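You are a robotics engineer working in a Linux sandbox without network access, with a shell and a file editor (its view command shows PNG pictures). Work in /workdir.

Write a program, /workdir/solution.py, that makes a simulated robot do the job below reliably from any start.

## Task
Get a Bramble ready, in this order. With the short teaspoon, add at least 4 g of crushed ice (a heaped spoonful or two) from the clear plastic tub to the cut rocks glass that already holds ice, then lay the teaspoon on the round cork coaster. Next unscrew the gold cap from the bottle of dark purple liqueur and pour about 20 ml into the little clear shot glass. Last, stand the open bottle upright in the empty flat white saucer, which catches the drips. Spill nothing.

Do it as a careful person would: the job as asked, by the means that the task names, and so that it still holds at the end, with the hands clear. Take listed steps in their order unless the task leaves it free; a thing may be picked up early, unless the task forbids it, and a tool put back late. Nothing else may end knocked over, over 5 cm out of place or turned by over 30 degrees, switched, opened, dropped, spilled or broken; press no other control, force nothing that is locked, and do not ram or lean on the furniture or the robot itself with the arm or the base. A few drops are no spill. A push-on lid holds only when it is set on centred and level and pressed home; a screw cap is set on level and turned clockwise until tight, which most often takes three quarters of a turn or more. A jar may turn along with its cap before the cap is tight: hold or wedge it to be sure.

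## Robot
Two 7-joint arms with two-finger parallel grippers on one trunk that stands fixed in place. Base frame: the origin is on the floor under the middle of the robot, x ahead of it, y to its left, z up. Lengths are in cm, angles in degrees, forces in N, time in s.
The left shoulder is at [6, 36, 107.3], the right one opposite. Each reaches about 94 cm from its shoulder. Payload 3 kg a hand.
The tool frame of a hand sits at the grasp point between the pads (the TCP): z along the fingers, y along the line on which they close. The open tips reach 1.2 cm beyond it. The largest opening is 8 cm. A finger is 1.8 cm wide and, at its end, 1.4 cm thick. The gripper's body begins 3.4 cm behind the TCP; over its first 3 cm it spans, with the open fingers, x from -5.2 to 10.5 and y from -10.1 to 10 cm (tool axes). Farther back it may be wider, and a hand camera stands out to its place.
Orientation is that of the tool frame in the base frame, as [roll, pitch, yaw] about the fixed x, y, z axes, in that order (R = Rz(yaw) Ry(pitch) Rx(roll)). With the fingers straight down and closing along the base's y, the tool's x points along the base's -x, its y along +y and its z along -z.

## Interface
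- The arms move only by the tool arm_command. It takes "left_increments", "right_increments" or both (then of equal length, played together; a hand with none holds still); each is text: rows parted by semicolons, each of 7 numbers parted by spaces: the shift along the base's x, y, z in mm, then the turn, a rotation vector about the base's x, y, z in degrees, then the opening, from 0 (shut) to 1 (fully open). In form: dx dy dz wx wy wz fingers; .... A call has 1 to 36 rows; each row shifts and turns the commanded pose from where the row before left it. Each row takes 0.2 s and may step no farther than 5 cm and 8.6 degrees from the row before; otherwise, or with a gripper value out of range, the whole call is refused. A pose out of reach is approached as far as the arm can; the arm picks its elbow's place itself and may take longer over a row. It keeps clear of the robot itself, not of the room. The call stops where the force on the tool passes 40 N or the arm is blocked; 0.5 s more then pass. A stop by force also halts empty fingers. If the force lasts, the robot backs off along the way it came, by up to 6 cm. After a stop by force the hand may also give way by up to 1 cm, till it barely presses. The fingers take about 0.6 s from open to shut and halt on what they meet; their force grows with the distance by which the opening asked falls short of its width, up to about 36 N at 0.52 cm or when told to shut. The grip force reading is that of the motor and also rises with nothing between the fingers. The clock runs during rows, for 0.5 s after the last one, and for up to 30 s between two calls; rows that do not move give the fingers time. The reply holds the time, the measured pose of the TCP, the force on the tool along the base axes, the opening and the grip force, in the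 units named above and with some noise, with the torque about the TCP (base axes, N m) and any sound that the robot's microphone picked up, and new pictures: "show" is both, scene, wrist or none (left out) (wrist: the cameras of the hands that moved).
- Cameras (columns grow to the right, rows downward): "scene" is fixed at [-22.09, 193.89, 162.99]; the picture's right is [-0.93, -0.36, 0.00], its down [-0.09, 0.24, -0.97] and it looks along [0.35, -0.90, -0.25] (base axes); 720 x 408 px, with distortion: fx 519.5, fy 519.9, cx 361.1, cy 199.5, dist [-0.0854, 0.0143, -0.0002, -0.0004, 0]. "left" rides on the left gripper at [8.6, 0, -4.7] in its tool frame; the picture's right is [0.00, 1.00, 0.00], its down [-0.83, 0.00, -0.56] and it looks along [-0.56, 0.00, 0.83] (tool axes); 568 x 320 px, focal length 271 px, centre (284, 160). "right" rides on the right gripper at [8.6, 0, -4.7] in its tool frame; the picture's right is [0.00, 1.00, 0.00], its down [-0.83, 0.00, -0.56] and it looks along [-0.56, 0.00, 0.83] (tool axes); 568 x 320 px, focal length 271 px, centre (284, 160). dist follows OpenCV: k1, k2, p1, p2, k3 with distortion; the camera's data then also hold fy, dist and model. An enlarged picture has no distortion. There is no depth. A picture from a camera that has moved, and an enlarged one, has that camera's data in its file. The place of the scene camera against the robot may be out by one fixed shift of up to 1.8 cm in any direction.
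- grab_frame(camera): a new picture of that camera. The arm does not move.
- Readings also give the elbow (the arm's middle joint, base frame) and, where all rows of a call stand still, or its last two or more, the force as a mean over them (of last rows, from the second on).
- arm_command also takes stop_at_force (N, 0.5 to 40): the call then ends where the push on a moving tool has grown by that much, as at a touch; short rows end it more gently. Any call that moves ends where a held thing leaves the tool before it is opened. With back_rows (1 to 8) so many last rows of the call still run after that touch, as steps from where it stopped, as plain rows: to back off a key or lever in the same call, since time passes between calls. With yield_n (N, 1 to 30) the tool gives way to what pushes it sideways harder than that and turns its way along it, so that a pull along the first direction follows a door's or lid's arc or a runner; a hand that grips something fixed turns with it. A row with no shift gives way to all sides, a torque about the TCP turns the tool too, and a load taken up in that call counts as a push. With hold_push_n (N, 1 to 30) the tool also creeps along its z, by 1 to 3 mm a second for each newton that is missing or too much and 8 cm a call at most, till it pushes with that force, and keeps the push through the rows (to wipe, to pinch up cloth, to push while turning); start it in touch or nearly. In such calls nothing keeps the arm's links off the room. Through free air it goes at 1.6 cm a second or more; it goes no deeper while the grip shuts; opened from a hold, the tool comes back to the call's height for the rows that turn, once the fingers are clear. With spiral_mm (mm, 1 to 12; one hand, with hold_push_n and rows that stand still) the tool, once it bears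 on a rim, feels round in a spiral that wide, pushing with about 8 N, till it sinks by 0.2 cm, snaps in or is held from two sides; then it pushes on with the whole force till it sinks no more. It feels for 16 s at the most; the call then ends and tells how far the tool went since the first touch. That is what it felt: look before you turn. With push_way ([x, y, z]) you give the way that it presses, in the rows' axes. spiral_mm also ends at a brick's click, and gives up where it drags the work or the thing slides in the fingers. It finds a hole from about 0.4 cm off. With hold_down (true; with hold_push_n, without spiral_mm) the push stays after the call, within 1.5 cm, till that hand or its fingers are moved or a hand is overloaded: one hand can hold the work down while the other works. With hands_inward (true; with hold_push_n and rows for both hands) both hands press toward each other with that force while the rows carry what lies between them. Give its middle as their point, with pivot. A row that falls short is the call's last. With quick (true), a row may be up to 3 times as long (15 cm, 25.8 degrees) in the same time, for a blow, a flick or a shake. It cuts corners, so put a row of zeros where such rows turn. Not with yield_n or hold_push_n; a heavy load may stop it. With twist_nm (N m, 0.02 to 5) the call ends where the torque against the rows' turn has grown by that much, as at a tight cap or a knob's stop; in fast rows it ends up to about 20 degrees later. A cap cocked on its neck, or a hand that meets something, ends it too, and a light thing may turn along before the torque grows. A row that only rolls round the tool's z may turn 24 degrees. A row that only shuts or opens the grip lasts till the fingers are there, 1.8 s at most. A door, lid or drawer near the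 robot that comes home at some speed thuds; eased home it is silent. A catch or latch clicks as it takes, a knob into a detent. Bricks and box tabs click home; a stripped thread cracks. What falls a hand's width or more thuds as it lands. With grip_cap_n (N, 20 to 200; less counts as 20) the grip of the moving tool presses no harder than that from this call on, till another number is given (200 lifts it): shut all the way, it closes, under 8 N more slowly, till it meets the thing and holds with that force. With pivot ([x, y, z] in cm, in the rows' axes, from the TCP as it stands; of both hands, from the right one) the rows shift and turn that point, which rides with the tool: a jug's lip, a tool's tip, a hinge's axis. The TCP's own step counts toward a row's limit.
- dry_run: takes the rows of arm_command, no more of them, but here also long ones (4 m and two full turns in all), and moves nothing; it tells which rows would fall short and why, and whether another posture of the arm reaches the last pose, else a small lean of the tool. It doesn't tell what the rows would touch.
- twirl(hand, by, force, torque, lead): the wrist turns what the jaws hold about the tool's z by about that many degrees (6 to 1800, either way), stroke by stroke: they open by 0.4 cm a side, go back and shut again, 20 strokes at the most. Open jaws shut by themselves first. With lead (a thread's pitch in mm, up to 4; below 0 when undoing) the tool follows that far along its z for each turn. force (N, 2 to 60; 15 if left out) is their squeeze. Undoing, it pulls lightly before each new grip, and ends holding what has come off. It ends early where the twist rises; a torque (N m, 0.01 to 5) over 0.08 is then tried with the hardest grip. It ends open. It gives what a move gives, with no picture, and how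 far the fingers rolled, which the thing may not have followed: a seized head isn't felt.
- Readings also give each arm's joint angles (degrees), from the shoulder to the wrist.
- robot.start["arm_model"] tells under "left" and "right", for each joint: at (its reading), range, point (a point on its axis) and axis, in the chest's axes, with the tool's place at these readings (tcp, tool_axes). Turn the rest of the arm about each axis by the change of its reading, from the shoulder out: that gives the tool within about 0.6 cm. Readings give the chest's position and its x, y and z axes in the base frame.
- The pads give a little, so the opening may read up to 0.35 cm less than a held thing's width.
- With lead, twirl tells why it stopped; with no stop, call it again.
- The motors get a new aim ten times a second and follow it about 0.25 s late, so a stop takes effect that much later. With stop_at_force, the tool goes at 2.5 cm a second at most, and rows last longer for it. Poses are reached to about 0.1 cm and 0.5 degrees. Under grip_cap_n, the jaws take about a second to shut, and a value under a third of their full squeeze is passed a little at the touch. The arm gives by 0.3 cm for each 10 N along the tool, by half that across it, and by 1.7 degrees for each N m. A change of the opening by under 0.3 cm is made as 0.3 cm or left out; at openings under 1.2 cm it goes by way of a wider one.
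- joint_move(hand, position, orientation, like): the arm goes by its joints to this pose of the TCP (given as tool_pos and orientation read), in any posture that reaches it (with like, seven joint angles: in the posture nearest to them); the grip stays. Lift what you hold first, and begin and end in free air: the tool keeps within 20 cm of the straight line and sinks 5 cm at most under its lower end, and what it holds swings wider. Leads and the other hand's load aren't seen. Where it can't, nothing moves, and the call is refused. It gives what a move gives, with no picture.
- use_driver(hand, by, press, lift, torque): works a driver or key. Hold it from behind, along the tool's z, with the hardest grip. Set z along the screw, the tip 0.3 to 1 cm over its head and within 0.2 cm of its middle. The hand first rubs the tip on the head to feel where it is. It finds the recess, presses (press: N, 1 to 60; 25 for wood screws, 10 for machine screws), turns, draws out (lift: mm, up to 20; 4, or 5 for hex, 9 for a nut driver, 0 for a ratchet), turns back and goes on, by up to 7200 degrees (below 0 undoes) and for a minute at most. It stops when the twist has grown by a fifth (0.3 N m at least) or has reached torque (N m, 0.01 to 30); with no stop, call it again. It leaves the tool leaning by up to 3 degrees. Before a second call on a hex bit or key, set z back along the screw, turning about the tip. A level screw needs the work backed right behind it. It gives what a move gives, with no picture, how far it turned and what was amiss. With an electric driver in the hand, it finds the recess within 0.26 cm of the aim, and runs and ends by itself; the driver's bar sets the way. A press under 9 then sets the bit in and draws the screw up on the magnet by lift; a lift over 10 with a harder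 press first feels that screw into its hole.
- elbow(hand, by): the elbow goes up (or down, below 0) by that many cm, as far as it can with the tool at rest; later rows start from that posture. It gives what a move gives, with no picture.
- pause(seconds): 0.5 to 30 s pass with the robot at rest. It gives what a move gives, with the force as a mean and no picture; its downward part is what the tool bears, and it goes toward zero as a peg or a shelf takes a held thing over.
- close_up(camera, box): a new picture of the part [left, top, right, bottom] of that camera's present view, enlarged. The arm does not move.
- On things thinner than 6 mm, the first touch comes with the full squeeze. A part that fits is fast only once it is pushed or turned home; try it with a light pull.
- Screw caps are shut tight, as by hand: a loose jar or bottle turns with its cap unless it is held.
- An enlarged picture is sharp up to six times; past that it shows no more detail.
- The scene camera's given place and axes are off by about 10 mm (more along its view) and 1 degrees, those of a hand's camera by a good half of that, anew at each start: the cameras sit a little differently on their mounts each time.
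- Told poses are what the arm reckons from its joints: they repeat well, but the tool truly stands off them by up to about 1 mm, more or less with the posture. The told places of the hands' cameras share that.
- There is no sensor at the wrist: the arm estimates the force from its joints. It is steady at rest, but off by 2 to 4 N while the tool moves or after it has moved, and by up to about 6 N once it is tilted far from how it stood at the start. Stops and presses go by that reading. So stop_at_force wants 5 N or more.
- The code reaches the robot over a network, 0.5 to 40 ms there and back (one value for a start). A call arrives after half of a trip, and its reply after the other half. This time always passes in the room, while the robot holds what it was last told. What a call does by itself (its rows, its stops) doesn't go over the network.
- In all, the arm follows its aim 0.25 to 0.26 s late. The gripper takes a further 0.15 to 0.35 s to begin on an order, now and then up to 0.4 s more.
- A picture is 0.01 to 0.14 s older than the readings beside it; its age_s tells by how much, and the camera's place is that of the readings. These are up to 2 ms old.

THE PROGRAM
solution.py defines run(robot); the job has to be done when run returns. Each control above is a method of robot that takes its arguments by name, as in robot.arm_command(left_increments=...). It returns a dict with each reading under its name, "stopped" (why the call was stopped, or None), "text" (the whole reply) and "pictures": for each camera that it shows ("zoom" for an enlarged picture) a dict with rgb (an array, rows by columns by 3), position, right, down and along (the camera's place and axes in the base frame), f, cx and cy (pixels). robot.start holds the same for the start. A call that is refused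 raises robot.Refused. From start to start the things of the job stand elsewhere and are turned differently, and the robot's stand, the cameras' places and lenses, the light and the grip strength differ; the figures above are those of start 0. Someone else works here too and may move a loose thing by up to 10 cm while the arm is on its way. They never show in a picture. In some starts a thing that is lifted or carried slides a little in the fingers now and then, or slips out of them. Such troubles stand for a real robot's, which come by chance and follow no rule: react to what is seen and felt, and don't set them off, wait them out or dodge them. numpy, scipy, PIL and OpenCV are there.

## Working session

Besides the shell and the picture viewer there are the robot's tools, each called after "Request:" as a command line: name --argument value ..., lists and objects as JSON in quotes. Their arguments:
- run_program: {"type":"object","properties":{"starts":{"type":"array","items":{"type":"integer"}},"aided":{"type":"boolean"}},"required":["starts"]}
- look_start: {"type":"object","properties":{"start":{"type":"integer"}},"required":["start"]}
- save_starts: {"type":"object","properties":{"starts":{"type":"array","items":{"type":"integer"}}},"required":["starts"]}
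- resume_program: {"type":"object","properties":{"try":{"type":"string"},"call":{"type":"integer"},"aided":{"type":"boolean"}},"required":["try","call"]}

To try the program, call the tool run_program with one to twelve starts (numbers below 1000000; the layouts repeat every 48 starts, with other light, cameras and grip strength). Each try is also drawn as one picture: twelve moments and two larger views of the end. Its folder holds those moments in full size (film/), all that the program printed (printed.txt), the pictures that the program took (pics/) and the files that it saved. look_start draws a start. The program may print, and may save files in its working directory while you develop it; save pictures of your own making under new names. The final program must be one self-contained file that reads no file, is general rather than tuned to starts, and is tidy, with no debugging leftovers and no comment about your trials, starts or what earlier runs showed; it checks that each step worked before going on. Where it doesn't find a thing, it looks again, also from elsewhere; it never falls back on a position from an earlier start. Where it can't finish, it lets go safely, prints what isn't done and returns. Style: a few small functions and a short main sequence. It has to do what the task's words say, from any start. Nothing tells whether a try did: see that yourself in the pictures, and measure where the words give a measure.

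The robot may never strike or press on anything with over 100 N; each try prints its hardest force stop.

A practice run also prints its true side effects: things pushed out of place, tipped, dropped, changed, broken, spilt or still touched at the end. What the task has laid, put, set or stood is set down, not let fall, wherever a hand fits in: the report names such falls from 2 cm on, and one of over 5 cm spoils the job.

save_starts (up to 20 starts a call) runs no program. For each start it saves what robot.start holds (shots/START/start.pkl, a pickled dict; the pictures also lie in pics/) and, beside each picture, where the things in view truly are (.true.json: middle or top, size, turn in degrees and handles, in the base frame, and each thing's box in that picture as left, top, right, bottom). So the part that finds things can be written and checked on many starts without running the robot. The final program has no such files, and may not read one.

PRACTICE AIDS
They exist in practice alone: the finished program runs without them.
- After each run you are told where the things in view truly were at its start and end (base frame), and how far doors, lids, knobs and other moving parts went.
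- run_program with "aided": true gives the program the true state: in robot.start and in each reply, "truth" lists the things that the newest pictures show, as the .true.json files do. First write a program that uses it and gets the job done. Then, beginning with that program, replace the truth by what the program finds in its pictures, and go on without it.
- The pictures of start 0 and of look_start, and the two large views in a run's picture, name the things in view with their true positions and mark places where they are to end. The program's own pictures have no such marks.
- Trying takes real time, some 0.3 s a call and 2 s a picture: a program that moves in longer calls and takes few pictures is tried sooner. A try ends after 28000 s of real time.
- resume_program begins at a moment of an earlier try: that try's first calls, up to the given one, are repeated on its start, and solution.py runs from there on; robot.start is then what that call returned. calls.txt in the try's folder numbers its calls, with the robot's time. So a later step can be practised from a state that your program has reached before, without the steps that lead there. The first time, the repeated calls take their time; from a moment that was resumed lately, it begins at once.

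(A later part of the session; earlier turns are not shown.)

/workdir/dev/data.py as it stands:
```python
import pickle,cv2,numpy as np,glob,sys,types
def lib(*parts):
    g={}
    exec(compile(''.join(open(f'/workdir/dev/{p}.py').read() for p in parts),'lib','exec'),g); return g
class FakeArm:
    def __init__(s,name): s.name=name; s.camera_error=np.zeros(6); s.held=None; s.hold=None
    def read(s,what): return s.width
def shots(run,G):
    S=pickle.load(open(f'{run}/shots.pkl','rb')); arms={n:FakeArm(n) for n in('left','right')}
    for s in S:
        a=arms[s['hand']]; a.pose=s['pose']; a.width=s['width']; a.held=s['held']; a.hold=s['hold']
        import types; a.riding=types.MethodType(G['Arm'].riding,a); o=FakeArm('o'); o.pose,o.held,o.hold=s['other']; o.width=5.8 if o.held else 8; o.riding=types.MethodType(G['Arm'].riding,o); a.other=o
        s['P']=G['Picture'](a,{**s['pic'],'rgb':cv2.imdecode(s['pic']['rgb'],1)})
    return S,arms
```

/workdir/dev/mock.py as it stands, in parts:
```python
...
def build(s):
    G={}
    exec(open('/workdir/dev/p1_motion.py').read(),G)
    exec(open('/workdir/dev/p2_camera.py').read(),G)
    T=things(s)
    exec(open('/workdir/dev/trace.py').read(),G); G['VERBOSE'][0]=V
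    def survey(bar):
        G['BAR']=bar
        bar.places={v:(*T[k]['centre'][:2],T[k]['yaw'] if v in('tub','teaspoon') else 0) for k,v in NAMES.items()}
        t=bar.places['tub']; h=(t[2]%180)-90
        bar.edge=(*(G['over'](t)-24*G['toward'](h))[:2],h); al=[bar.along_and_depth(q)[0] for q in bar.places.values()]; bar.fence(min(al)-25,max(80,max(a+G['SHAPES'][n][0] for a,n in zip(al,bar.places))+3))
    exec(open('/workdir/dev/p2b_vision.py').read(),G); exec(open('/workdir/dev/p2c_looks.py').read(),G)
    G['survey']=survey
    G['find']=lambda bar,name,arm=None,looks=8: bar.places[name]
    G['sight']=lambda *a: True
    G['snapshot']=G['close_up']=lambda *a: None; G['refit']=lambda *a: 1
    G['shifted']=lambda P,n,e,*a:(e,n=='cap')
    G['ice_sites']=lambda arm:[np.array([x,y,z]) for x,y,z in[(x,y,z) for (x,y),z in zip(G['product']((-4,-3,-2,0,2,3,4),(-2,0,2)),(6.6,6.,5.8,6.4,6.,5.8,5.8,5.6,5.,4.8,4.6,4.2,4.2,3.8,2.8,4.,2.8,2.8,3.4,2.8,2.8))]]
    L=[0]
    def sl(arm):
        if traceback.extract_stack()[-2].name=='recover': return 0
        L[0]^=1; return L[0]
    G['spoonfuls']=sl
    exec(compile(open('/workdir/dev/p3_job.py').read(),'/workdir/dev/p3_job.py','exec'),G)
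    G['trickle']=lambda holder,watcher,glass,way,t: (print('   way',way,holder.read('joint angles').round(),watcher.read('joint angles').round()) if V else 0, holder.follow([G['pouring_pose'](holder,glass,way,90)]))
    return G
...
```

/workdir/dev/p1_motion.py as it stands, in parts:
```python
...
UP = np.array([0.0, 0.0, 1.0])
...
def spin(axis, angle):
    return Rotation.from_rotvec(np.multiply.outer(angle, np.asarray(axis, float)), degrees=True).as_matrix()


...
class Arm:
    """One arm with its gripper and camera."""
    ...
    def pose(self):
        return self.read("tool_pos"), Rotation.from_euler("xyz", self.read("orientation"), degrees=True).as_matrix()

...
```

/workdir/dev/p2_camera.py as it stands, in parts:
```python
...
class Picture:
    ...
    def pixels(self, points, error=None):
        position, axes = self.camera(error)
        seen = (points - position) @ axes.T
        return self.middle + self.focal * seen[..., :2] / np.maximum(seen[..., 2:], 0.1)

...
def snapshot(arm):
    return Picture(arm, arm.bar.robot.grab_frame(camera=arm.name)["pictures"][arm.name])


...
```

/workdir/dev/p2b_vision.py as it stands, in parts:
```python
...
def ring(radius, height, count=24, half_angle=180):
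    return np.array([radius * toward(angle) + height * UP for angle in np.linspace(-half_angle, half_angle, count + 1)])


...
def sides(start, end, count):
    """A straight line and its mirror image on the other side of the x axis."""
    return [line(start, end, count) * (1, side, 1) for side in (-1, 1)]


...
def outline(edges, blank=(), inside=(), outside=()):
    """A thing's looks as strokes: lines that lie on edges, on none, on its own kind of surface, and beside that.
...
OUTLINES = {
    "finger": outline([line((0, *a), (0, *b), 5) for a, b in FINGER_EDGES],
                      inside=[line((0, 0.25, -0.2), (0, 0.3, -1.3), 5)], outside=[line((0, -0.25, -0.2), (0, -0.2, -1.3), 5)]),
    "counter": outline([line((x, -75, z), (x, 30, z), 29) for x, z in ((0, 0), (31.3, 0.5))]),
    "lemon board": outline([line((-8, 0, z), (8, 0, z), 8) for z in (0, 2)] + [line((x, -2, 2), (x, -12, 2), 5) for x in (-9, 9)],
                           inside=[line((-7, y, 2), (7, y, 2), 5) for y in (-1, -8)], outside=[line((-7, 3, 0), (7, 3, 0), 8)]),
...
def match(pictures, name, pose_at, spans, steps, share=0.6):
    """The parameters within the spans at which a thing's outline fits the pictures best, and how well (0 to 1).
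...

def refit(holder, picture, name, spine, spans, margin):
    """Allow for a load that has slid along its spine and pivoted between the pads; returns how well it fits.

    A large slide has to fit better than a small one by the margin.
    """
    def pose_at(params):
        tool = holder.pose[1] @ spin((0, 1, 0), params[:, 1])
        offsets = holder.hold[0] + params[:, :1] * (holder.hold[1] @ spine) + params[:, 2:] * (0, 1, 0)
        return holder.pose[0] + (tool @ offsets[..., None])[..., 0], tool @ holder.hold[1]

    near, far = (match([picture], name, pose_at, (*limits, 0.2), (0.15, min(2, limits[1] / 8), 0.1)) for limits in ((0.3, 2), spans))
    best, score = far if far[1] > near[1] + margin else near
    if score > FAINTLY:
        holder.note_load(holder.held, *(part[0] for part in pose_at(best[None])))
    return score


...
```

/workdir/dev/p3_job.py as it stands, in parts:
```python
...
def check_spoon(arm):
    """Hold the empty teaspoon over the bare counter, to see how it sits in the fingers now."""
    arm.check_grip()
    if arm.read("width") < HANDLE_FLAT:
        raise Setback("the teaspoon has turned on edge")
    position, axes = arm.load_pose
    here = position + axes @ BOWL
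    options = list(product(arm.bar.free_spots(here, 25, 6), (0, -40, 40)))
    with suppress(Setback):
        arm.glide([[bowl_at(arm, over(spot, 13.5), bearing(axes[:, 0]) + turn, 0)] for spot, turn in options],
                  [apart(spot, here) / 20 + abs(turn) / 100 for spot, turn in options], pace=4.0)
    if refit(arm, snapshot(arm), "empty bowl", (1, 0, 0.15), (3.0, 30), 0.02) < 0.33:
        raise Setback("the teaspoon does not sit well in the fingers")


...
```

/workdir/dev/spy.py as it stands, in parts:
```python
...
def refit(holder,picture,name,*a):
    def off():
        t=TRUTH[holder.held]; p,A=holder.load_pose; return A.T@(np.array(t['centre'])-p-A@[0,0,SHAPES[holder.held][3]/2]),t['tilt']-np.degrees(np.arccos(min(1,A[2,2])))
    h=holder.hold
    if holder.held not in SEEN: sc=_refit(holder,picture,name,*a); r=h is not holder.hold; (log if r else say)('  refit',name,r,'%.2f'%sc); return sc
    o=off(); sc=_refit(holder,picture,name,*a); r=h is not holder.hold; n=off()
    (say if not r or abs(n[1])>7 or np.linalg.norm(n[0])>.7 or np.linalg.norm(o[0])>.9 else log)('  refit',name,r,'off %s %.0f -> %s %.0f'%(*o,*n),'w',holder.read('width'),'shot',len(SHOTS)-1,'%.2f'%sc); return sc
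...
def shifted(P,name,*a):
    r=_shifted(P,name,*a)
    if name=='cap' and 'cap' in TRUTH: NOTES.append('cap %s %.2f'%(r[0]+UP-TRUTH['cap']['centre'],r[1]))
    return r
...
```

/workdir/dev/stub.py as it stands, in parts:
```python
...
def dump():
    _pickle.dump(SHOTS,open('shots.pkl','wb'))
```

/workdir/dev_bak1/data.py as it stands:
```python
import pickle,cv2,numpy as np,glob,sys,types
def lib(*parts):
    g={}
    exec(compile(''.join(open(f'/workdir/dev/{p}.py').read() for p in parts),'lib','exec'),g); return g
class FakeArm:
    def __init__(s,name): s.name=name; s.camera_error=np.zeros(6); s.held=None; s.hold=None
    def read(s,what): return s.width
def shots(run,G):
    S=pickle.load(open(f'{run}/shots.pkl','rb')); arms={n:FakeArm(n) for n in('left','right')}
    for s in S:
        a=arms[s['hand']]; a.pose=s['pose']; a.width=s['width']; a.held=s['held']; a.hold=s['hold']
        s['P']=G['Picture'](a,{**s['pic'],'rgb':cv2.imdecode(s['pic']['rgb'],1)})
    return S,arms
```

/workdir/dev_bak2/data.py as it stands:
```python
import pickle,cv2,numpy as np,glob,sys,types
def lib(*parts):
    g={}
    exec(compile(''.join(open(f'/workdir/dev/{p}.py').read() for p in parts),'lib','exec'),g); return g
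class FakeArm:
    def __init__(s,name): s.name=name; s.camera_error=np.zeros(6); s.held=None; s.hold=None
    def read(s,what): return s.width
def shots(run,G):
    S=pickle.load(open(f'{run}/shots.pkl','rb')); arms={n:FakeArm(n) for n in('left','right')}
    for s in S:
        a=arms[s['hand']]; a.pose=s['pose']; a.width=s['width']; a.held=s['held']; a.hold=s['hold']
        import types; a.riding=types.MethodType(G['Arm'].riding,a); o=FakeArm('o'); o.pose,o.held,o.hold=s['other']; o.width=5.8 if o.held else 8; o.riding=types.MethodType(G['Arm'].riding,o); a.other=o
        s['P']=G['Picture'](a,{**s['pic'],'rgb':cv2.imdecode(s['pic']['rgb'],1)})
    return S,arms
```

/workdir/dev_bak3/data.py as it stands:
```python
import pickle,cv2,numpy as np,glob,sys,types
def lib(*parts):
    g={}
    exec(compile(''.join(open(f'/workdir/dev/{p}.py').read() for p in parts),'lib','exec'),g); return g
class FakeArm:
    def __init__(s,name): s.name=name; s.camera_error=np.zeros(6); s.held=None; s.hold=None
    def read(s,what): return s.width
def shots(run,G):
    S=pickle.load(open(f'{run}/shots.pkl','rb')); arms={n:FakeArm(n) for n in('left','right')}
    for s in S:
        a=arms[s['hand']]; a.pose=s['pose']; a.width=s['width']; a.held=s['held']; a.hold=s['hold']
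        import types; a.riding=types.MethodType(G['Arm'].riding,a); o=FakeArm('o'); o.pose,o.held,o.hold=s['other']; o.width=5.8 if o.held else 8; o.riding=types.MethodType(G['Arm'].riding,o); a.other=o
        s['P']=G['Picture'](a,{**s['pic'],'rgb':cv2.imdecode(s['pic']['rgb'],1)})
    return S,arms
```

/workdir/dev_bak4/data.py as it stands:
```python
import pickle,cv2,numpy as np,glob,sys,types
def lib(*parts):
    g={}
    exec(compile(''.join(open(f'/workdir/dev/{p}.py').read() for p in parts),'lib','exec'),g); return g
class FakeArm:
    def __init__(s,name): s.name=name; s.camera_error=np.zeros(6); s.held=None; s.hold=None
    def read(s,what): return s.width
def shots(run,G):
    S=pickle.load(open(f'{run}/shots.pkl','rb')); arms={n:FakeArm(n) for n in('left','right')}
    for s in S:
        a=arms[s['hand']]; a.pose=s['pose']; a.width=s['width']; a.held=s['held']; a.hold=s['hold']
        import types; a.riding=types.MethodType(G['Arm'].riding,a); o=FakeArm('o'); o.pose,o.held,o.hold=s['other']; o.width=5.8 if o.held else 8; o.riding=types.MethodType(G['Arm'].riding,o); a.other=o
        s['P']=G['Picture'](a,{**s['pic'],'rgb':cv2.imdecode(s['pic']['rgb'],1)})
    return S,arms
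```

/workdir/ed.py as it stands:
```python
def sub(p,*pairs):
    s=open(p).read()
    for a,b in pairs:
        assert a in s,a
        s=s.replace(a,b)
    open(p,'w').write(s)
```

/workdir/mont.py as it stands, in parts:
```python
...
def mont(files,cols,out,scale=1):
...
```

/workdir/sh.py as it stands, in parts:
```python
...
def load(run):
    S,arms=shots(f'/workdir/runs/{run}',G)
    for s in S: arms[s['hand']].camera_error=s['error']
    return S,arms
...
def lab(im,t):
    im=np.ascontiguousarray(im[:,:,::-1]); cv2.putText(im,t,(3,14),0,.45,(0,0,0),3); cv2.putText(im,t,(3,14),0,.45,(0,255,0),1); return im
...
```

View /workdir/v/a.png

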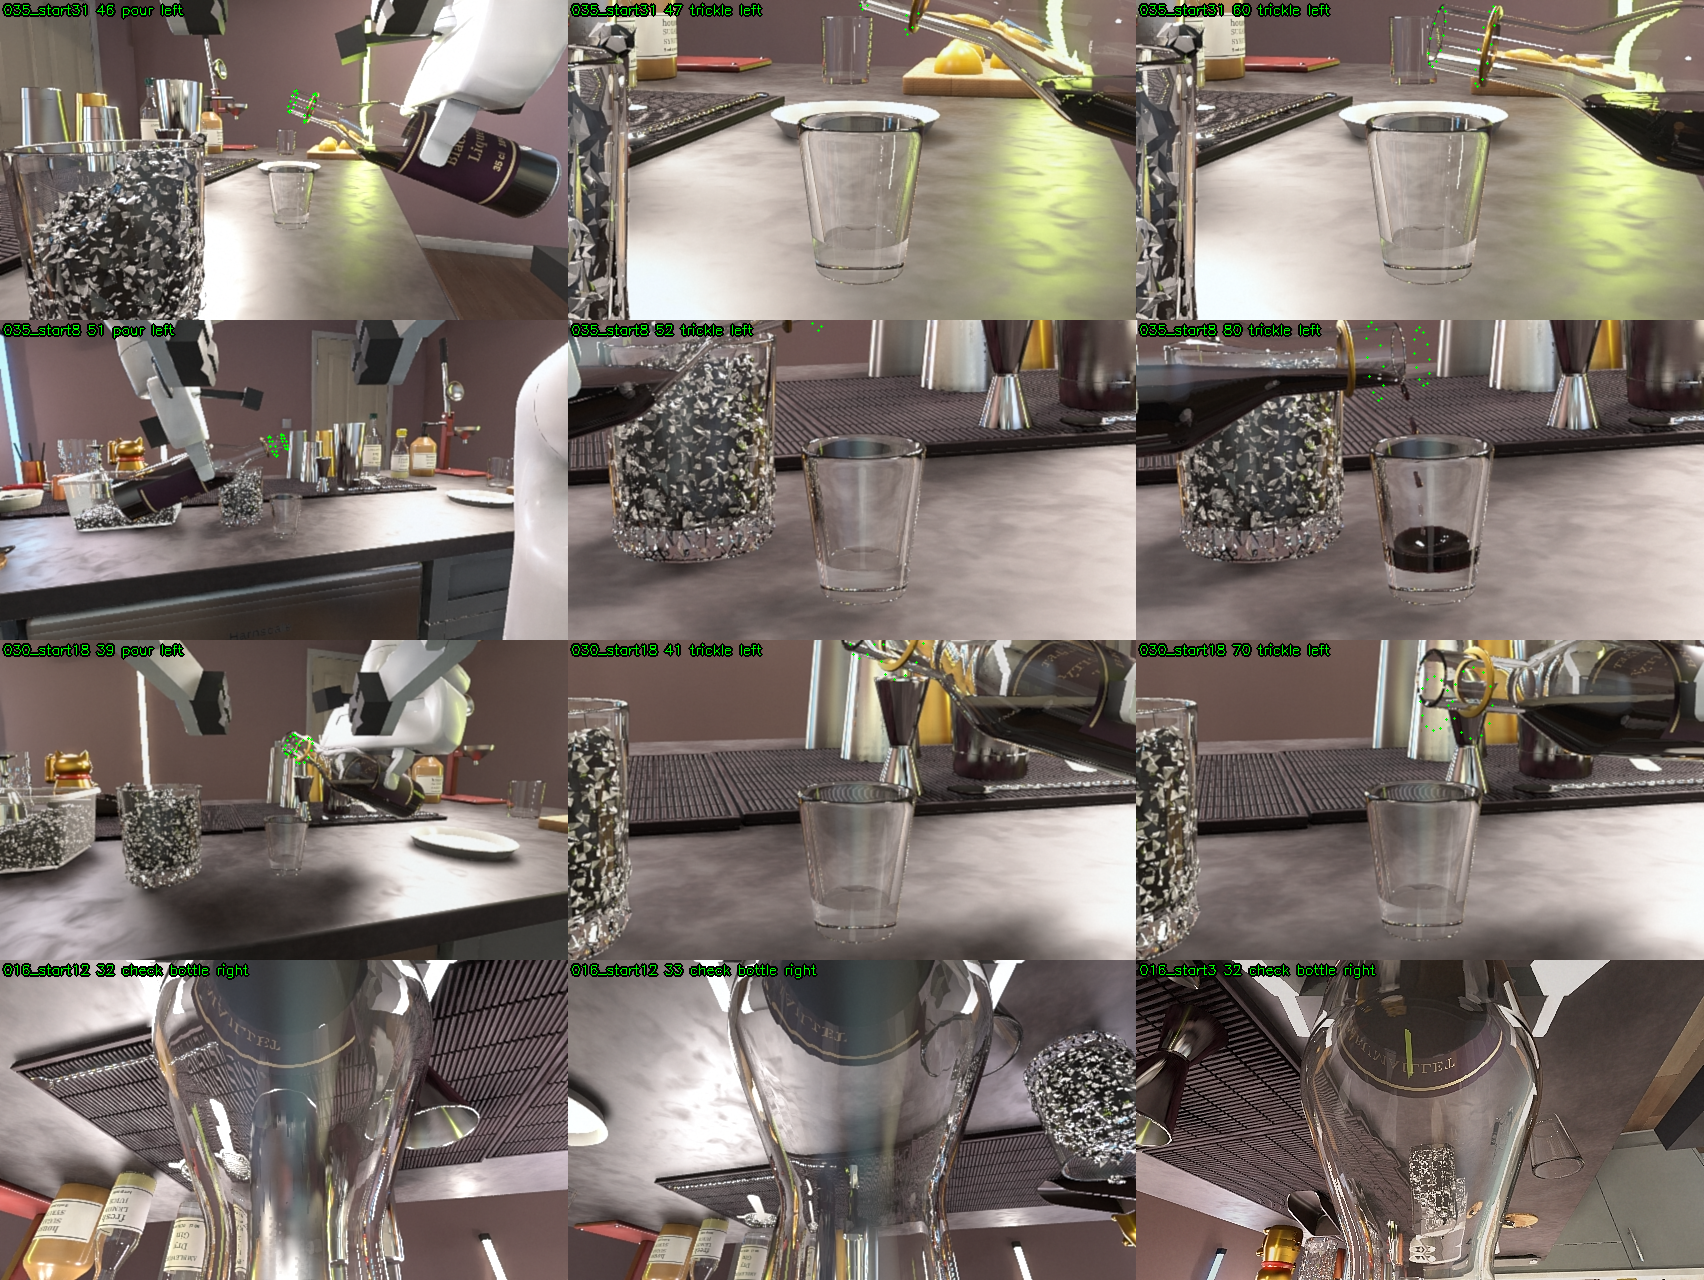

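```bash
cd /workdir; cat > t87.py <<'E'
from sh import *
import pickle,time
def tilt(s):
    (p,R),_,hold=s['other']; return np.degrees(np.arccos((R@hold[1])[2,2]))
out=[]
for d in sorted(glob.glob('runs/0[23]*/shots.pkl')):
    run=d.split('/')[1]
    try: S,_=load(run)
    except Exception: continue
    T=[s for s in S if s['tag']=='trickle']
    if not 5<len(T)<200: continue
    s=next(s for s in T if tilt(s)>83); P=s['P']; c=P.camera()
    out.append(dict(run=run,rgb=P.rgb,f=P.focal,mid=P.middle,cam=c,other=s['other'],truth=s['truth']['bottle']))
pickle.dump(out,open('v/necks.pkl','wb')); print(len(out))
E
python3 t87.py; cat > nk.py <<'E'
from sh import *
import pickle,time
N=pickle.load(open('v/necks.pkl','rb'))
class Pic(Picture):
    def __init__(s,d): s.rgb,s.focal,s.middle,s.c=d['rgb'],d['f'],d['mid'],d['cam']
    def camera(s,e=None): return s.c
class H:
    held='bottle'; note_load=lambda s,n,p,a: setattr(s,'hold',(s.pose[1].T@(p-s.pose[0]),s.pose[1].T@a))
    load_pose=Arm.load_pose
def holder(d,slide=0,pivot=0):
    h=H(); h.pose,_,hold=d['other']; R=spin((0,1,0),pivot); h.hold=(R@(hold[0]+slide*hold[1][:,2]),R@hold[1]); return h
def lip(h): p,A=h.load_pose; return p+22.3*A[:,2]
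def draw(d,h,text):
    P=Pic(d); pos,ax=h.load_pose; im=P.rgb.copy()
    for x,y in P.pixels(pos+np.vstack([ring(1.15,22.3,12),ring(1.55,20.4,12)])@ax.T): cv2.circle(im,(int(x),int(y)),1,(0,255,0),-1)
    return lab(im[::-1,::-1][:170,130:440],text)
if __name__=='__main__':
    ims=[]
    for d in N:
        h0=holder(d); s0=refit(h0,Pic(d),'neck',UP,(2.5,10),.15); L=lip(h0); r=[]
        for sl,pv in((1,0),(2.2,0),(0,7),(1.5,-6)):
            h=holder(d,sl,pv); s=refit(h,Pic(d),'neck',UP,(2.5,10),.15); r.append('%.1f'%np.linalg.norm(lip(h)-L))
        ims.append(draw(d,h0,'%s %.2f d%.1f | %s'%(d['run'][1:3]+'/'+d['run'][9:],s0,np.linalg.norm(L-lip(holder(d))),' '.join(r))))
    mont(ims,6,'v/a.png')
E
time python3 nk.py
```

```text
34
real	0m40.538s
user	1m14.702s
sys	0m2.103s
```

View /workdir/v/a.png

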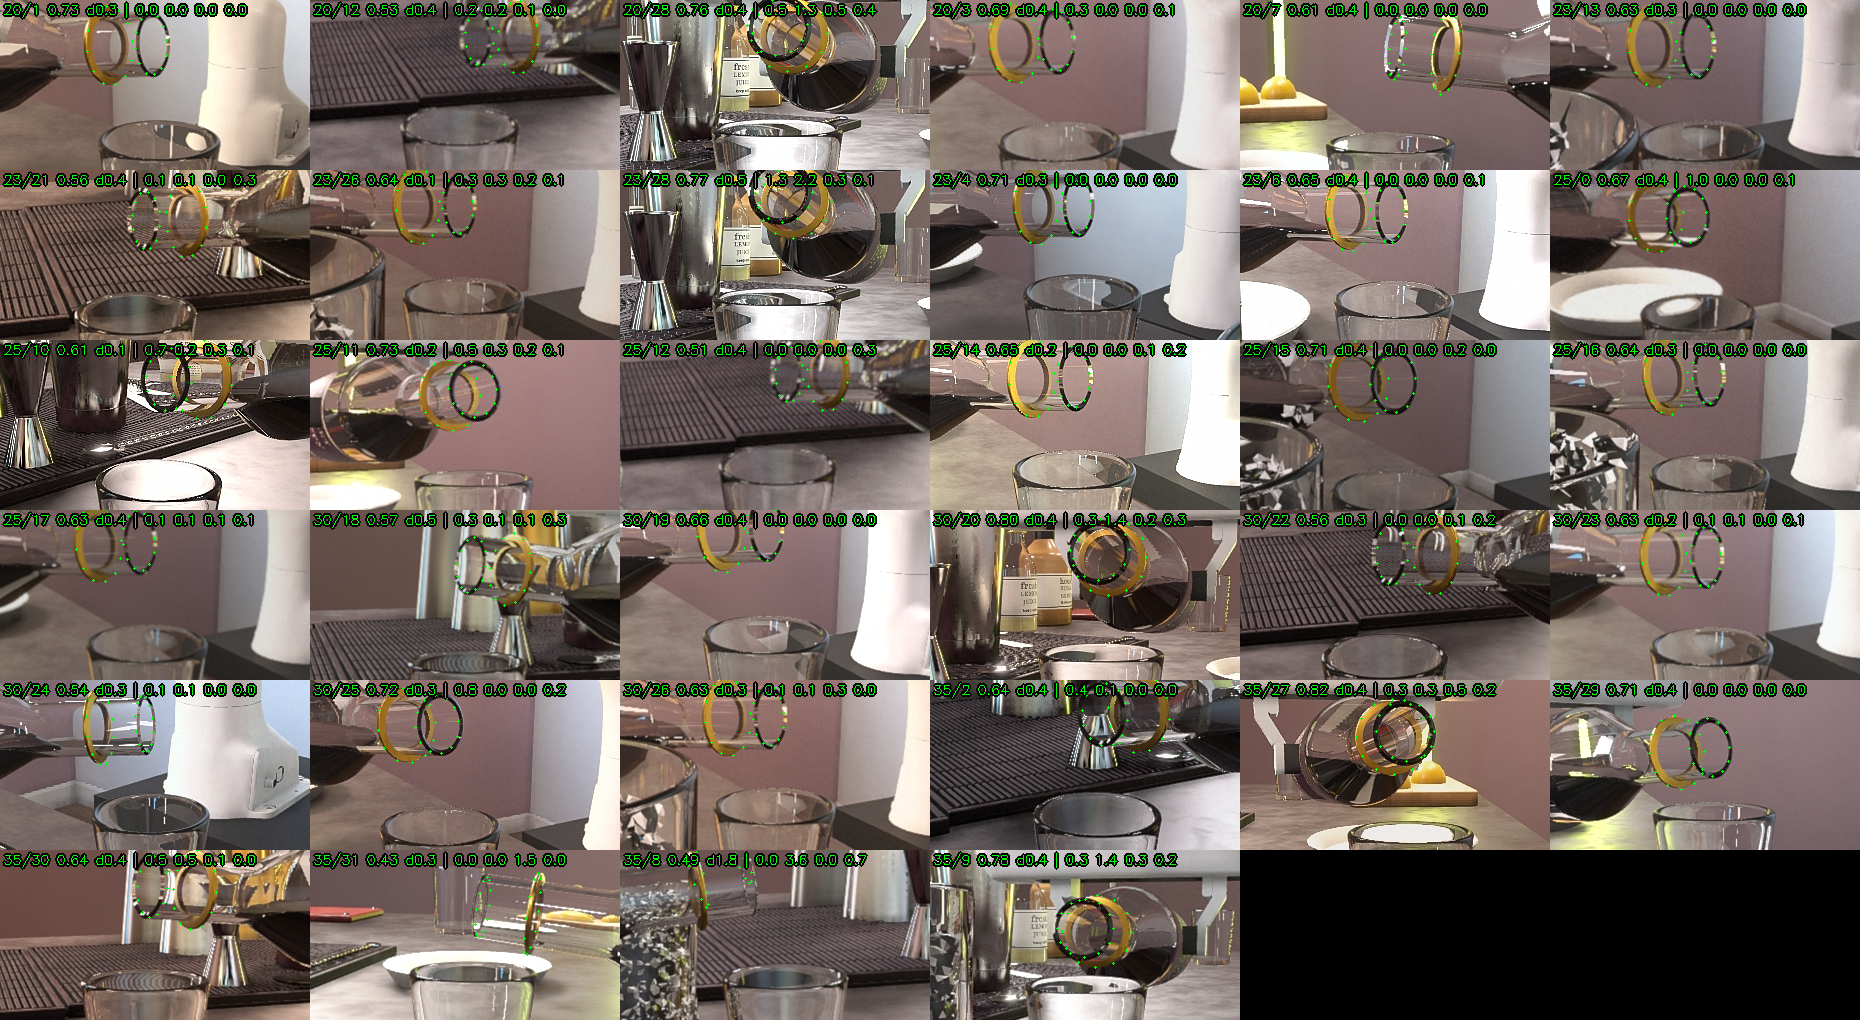

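```bash
cd /workdir; cat > t88.py <<'E'
from sh import *
ims=[]
for d in sorted(glob.glob('runs/03[05]*/shots.pkl'))+sorted(glob.glob('runs/025*/shots.pkl')):
    run=d.split('/')[1]; S,_=load(run)
    I=[i for i,s in enumerate(S) if s['tag']=='pour']
    if not I: continue
    s=S[I[-1]-1]; P=s['P']; (p,R),_,hold=s['other']; pos,ax=p+R@hold[0],R@hold[1]; L=pos+21.5*ax[:,2]
    ang=[np.degrees(np.arccos(abs((q['P'].camera()[0]-L)@ax[:,2])/np.linalg.norm(q['P'].camera()[0]-L))) for q in (s,S[I[-1]])]
    im=cv2.resize(P.rgb,None,fx=2,fy=2); x,y=(2*P.pixels(L)).astype(int)
    for u,v in P.pixels(pos+np.vstack([ring(1.15,22.3,8),ring(1.55,20.4,8)])@ax.T): cv2.circle(im,(int(2*u+1),int(2*v+1)),1,(0,255,0),-1)
    im=np.pad(im,((300,300),(300,300),(0,0)))[y+300-110:y+300+110,x+300-150:x+300+150]
    ims.append(lab(im[::-1,::-1],'%s %s d%.0f ang %.0f %.0f'%(run[1:3]+'/'+run[9:],s['tag'],np.linalg.norm(P.camera()[0]-L),*ang)))
mont(ims,6,'v/a.png')
E
python3 t88.py
```

```text
(no output)
```

View /workdir/v/a.png

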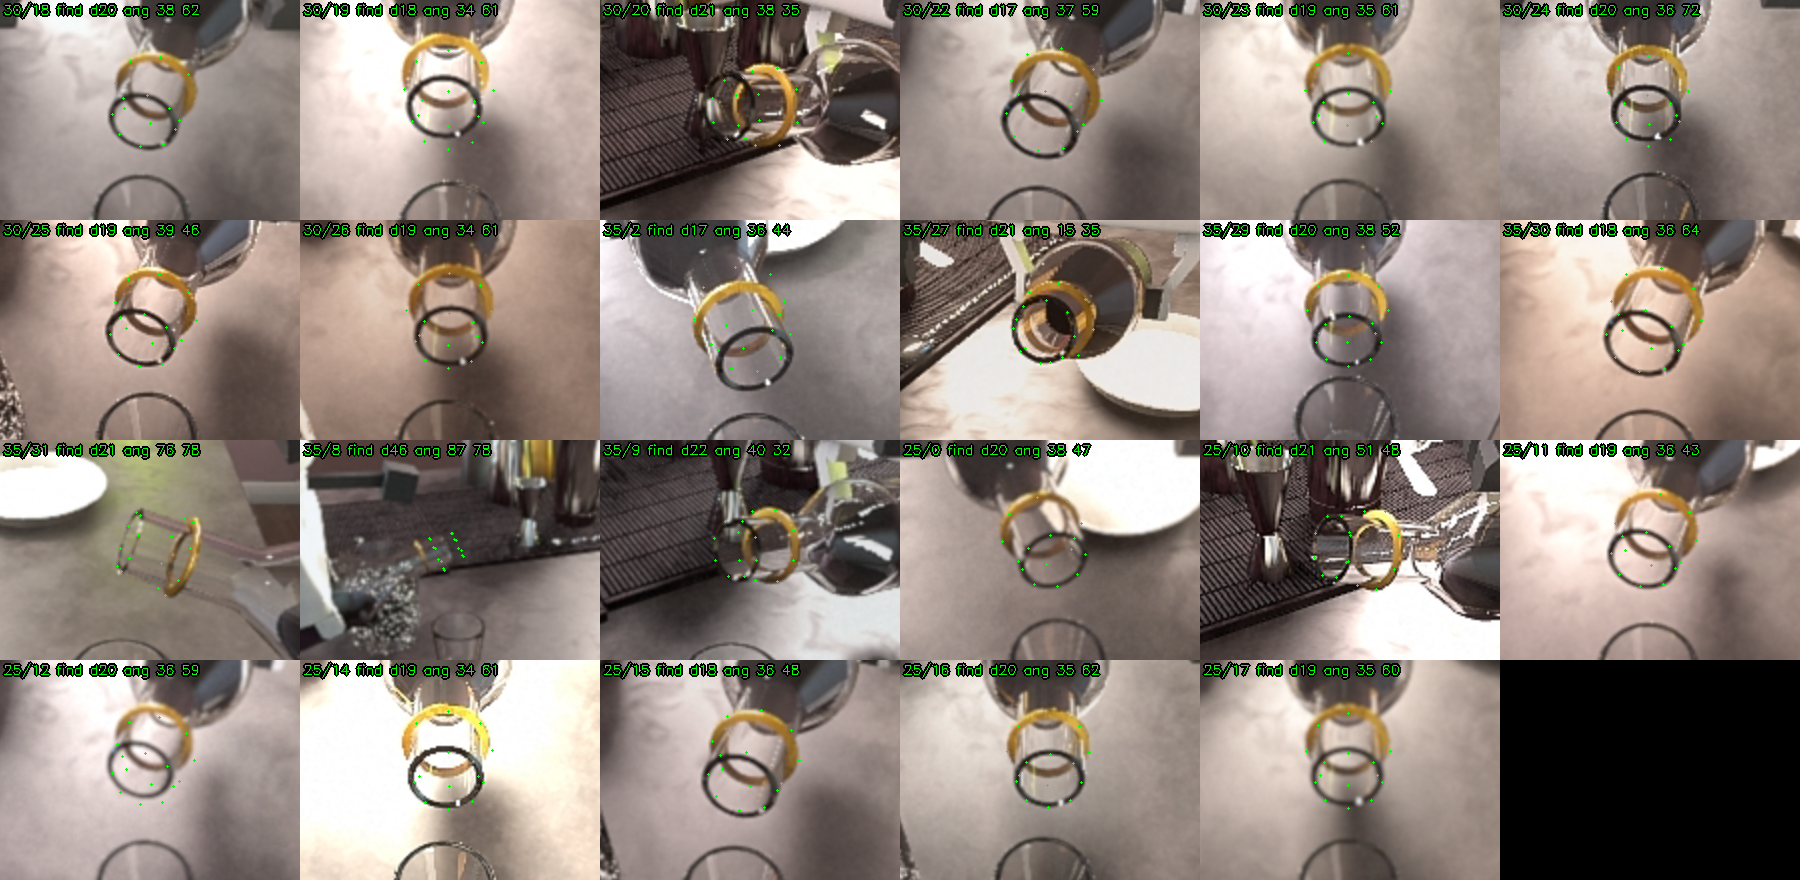

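```bash
cd /workdir; python3 - <<'E'
from ed import sub
sub('dev/p2b_vision.py',("def refit(holder, picture, name,","def refit(holder, pictures, name,"),("near, far = (match([picture], name,","near, far = (match(pictures, name,"))
sub('dev/p3_job.py',('refit(arm, snapshot(arm), "empty bowl"','refit(arm, [snapshot(arm)], "empty bowl"'))
E
cat > t89.py <<'E'
from nk import *
for d in sorted(glob.glob('runs/03[05]*/shots.pkl'))+sorted(glob.glob('runs/025*/shots.pkl')):
    run=d.split('/')[1]; S,_=load(run)
    I=[i for i,s in enumerate(S) if s['tag']=='pour']
    if not I: continue
    s=S[I[-1]]; Ps=[S[I[-1]-1]['P'],s['P']]; t=s['truth']['bottle']
    t0=time.time(); h0=holder(s); s0=refit(h0,Ps,'neck',UP,(3.5,10),.04); L=lip(h0); r=[]; p,A=h0.load_pose; t0=time.time()-t0
    for sl,pv in((1,0),(3,0),(0,7),(1.5,-6)):
        h=holder(s,sl,pv); sc=refit(h,Ps,'neck',UP,(3.5,10),.04); r.append('%.1f'%np.linalg.norm(lip(h)-L))
    print(run,'%.2f'%s0,A.T@(np.array(t['centre'])-p-11.15*A[:,2]),'tilt %.0f'%(t['tilt']-np.degrees(np.arccos(A[2,2]))),*r,'%.1fs'%t0)
E
python3 t89.py
```

```text
030_start18 0.55 [-0.15 -0.01 -0.01] tilt 2 0.0 0.0 0.0 0.0 0.5s
030_start19 0.65 [-0.17  0.03  0.04] tilt 1 0.2 0.2 0.2 0.1 0.4s
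030_start20 0.68 [-0.19 -0.05  0.12] tilt 0 0.0 0.0 0.0 0.0 0.5s
030_start22 0.58 [ 0.12 -0.06  0.  ] tilt -1 0.0 0.0 0.0 0.0 0.5s
030_start23 0.66 [-0.03  0.03  0.09] tilt 1 0.0 0.0 0.0 0.0 0.4s
030_start24 0.60 [-0.12 -0.04  0.07] tilt 2 0.0 0.0 0.0 0.0 0.4s
030_start25 0.72 [-0.04  0.04  0.03] tilt 1 0.0 0.0 0.0 0.0 0.4s
030_start26 0.64 [-0.04  0.03  0.12] tilt 1 0.0 0.0 0.0 0.0 0.4s
035_start2 0.64 [0.07 0.02 0.1 ] tilt -0 0.0 0.0 0.0 0.0 0.5s
035_start27 0.74 [-0.04 -0.13  0.23] tilt 1 0.0 0.0 0.0 0.0 0.5s
035_start29 0.68 [-0.03 -0.04  0.07] tilt 1 0.0 0.0 0.0 0.0 0.5s
035_start30 0.59 [0.03 0.01 0.09] tilt 1 0.0 0.0 0.0 0.0 0.5s
035_start31 0.39 [-0.09  0.04  0.12] tilt -0 1.0 3.0 1.6 2.0 0.5s
035_start8 0.24 [-0.24 -0.1  -1.07] tilt 1 1.0 3.0 1.4 1.9 0.5s
035_start9 0.66 [ 0.02 -0.17  0.07] tilt 0 0.0 0.0 0.0 0.0 0.5s
025_start0 0.68 [-0.07  0.12  0.07] tilt 0 0.0 0.0 0.0 0.0 0.5s
025_start10 0.67 [-0.14  0.03  0.19] tilt 1 0.0 0.0 0.0 0.1 0.5s
025_start11 0.71 [-0.2   0.07  0.02] tilt 0 0.0 0.0 0.0 0.0 0.4s
025_start12 0.54 [0.05 0.12 0.01] tilt 1 0.0 0.0 0.0 0.0 0.4s
025_start14 0.65 [-0.03 -0.    0.16] tilt 2 0.0 0.0 0.0 0.0 0.3s
025_start15 0.74 [-0.05 -0.05  0.11] tilt 0 0.0 0.0 0.0 0.0 0.3s
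025_start16 0.65 [-0.01  0.07  0.05] tilt 1 0.0 0.0 0.0 0.0 0.4s
025_start17 0.62 [-0.13 -0.03  0.12] tilt 2 0.0 0.0 0.0 0.0 0.4s
```

```bash
cd /workdir; cat > t90.py <<'E'
from nk import *
import sh
def best(h,Ps,name):
    def pose_at(params):
        tool = h.pose[1] @ spin((0, 1, 0), params[:, 1])
        offsets = h.hold[0] + params[:, :1] * (h.hold[1] @ UP) + params[:, 2:] * (0, 1, 0)
        return h.pose[0] + (tool @ offsets[..., None])[..., 0], tool @ h.hold[1]
    return match(Ps,name,pose_at,(3.5,10,.2),(.15,1.25,.1))
V={'neck':OUTLINES['neck'],
 'a':outline([ring(1.15, 22.3, 16), ring(1.55, 20.4, 20), *sides((0, 1.15, 17.5), (0, 1.15, 22), 5)], inside=[ring(1.45, 20.35, 24, 110)],outside=[ring(1.15,21.4,6,80),ring(1.15,19.3,6,80)]),
 'b':outline([ring(1.15, 22.3, 12), ring(1.5, 20.4, 20), *sides((0, 1.15, 17.5), (0, 1.15, 22), 4)], inside=[ring(1.45, 20.35, 20, 90)]),
 'c':outline([ring(1.15, 22.3, 12), ring(1.55, 20.4, 12,90), *sides((0, 1.2, 17.5), (0, 1.2, 22), 5)], inside=[ring(1.45, 20.35, 20, 90)],outside=[ring(1.15,21.6,4,80),ring(1.15,19.1,4,80)]),
}
pairs=[]
for run in ('035_start31','035_start8','030_start18','030_start20','025_start12','025_start10','035_start9','030_start22'):
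    S,_=load(run); i=[i for i,s in enumerate(S) if s['tag']=='pour'][-1]; pairs.append((S[i],[S[i-1]['P'],S[i]['P']]))
for k,o in V.items():
    OUTLINES['neck']=o
    R=[best(holder(d),[Pic(d)],'neck') for d in N]; F=[best(holder(d,6.5,-8),[Pic(d)],'neck')[1] for d in N]
    print(k,'true',np.sort([r[1] for r in R])[:6],'false',np.sort(F)[-6:],'slides',np.sort([abs(r[0][0]) for r in R])[-5:])
    print('   pairs',np.array([best(holder(s),Ps,'neck')[1] for s,Ps in pairs]),np.array([best(holder(s),Ps,'neck')[0][0] for s,Ps in pairs]),'false',np.array([best(holder(s,6.5),Ps,'neck')[1] for s,Ps in pairs]))
E
python3 t90.py
```

```text
neck true [0.43 0.49 0.51 0.53 0.53 0.56] false [0.36 0.39 0.41 0.44 0.46 0.49] slides [0.53 0.67 0.77 0.78 1.1 ]
   pairs [0.39 0.24 0.55 0.68 0.54 0.67 0.66 0.58] [-0.15 -1.03  0.17  0.08 -0.25 -0.27 -0.12  0.07] false [0.18 0.24 0.28 0.25 0.28 0.23 0.23 0.26]
a true [0.49 0.53 0.55 0.56 0.56 0.58] false [0.34 0.36 0.37 0.38 0.39 0.44] slides [0.33 0.38 0.48 0.77 1.15]
   pairs [0.46 0.27 0.54 0.68 0.53 0.69 0.63 0.58] [-0.15 -1.07  0.15  0.08 -0.28 -0.35 -0.18  0.08] false [0.17 0.22 0.24 0.2  0.22 0.24 0.19 0.21]
b true [0.53 0.57 0.6  0.63 0.63 0.64] false [0.42 0.49 0.51 0.54 0.55 0.58] slides [0.38 0.9  1.15 1.27 1.27]
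   pairs [0.5  0.32 0.64 0.74 0.61 0.73 0.72 0.64] [-0.18 -1.03  0.18  0.2  -0.23 -0.35 -0.07  0.08] false [0.21 0.29 0.34 0.29 0.32 0.25 0.24 0.31]
c true [0.59 0.6  0.64 0.65 0.65 0.67] false [0.45 0.46 0.47 0.48 0.5  0.51] slides [0.43 0.53 0.6  0.75 1.15]
   pairs [0.49 0.32 0.62 0.74 0.59 0.78 0.73 0.65] [-0.15 -0.97  0.2   0.27 -0.23 -0.25 -0.03  0.1 ] false [0.23 0.26 0.3  0.26 0.26 0.25 0.22 0.27]
```

```bash
cd /workdir; cat > t91.py <<'E'
from nk import *
V={'neck':OUTLINES['neck'],
 'a':outline([ring(1.15, 22.3, 16), ring(1.55, 20.4, 20), *sides((0, 1.15, 17.5), (0, 1.15, 22), 5)], inside=[ring(1.45, 20.35, 24, 110)],outside=[ring(1.15,21.4,6,80),ring(1.15,19.3,6,80)])}
R={k:[] for k in V}
for d in sorted(glob.glob('runs/03[05]*/shots.pkl')):
    run=d.split('/')[1]; S,_=load(run)
    I=[i for i,s in enumerate(S) if s['tag']=='pour']
    if not I: continue
    s=S[I[-1]-1]; C=[c for c in S if c['tag']=='reach_for_cap'][:2]
    for k,o in V.items():
        OUTLINES['neck']=o; p,A=holder(s).load_pose; q=holder(C[0]).load_pose[0]; Ps=[c['P'] for c in C]
        R[k].append((shifted([s['P']],'neck',p,A,(1.6,1.6,1.2),.2)[1],shifted(Ps,'neck',q,np.eye(3),(1.6,1.6,1.2),.2)[1],shifted(Ps,'cap',q+20.6*UP,np.eye(3),(1.6,1.6,2),.2)[1]))
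for k in R: print(k); print(np.array(R[k]).T)
E
python3 t91.py
```

```text
neck
[[0.71 0.74 0.64 0.75 0.73 0.71 0.73 0.71 0.69 0.78 0.65 0.75 0.55 0.29 0.6 ]
 [0.44 0.46 0.44 0.43 0.43 0.45 0.45 0.42 0.45 0.48 0.46 0.46 0.44 0.51 0.42]
 [0.85 0.83 0.86 0.83 0.82 0.84 0.86 0.8  0.85 0.83 0.84 0.8  0.86 0.89 0.82]]
a
[[0.69 0.69 0.63 0.71 0.68 0.68 0.71 0.67 0.67 0.66 0.65 0.72 0.57 0.32 0.61]
 [0.36 0.4  0.36 0.35 0.37 0.39 0.36 0.36 0.4  0.39 0.38 0.38 0.37 0.42 0.36]
 [0.85 0.83 0.86 0.83 0.82 0.84 0.86 0.8  0.85 0.83 0.84 0.8  0.86 0.89 0.82]]
```

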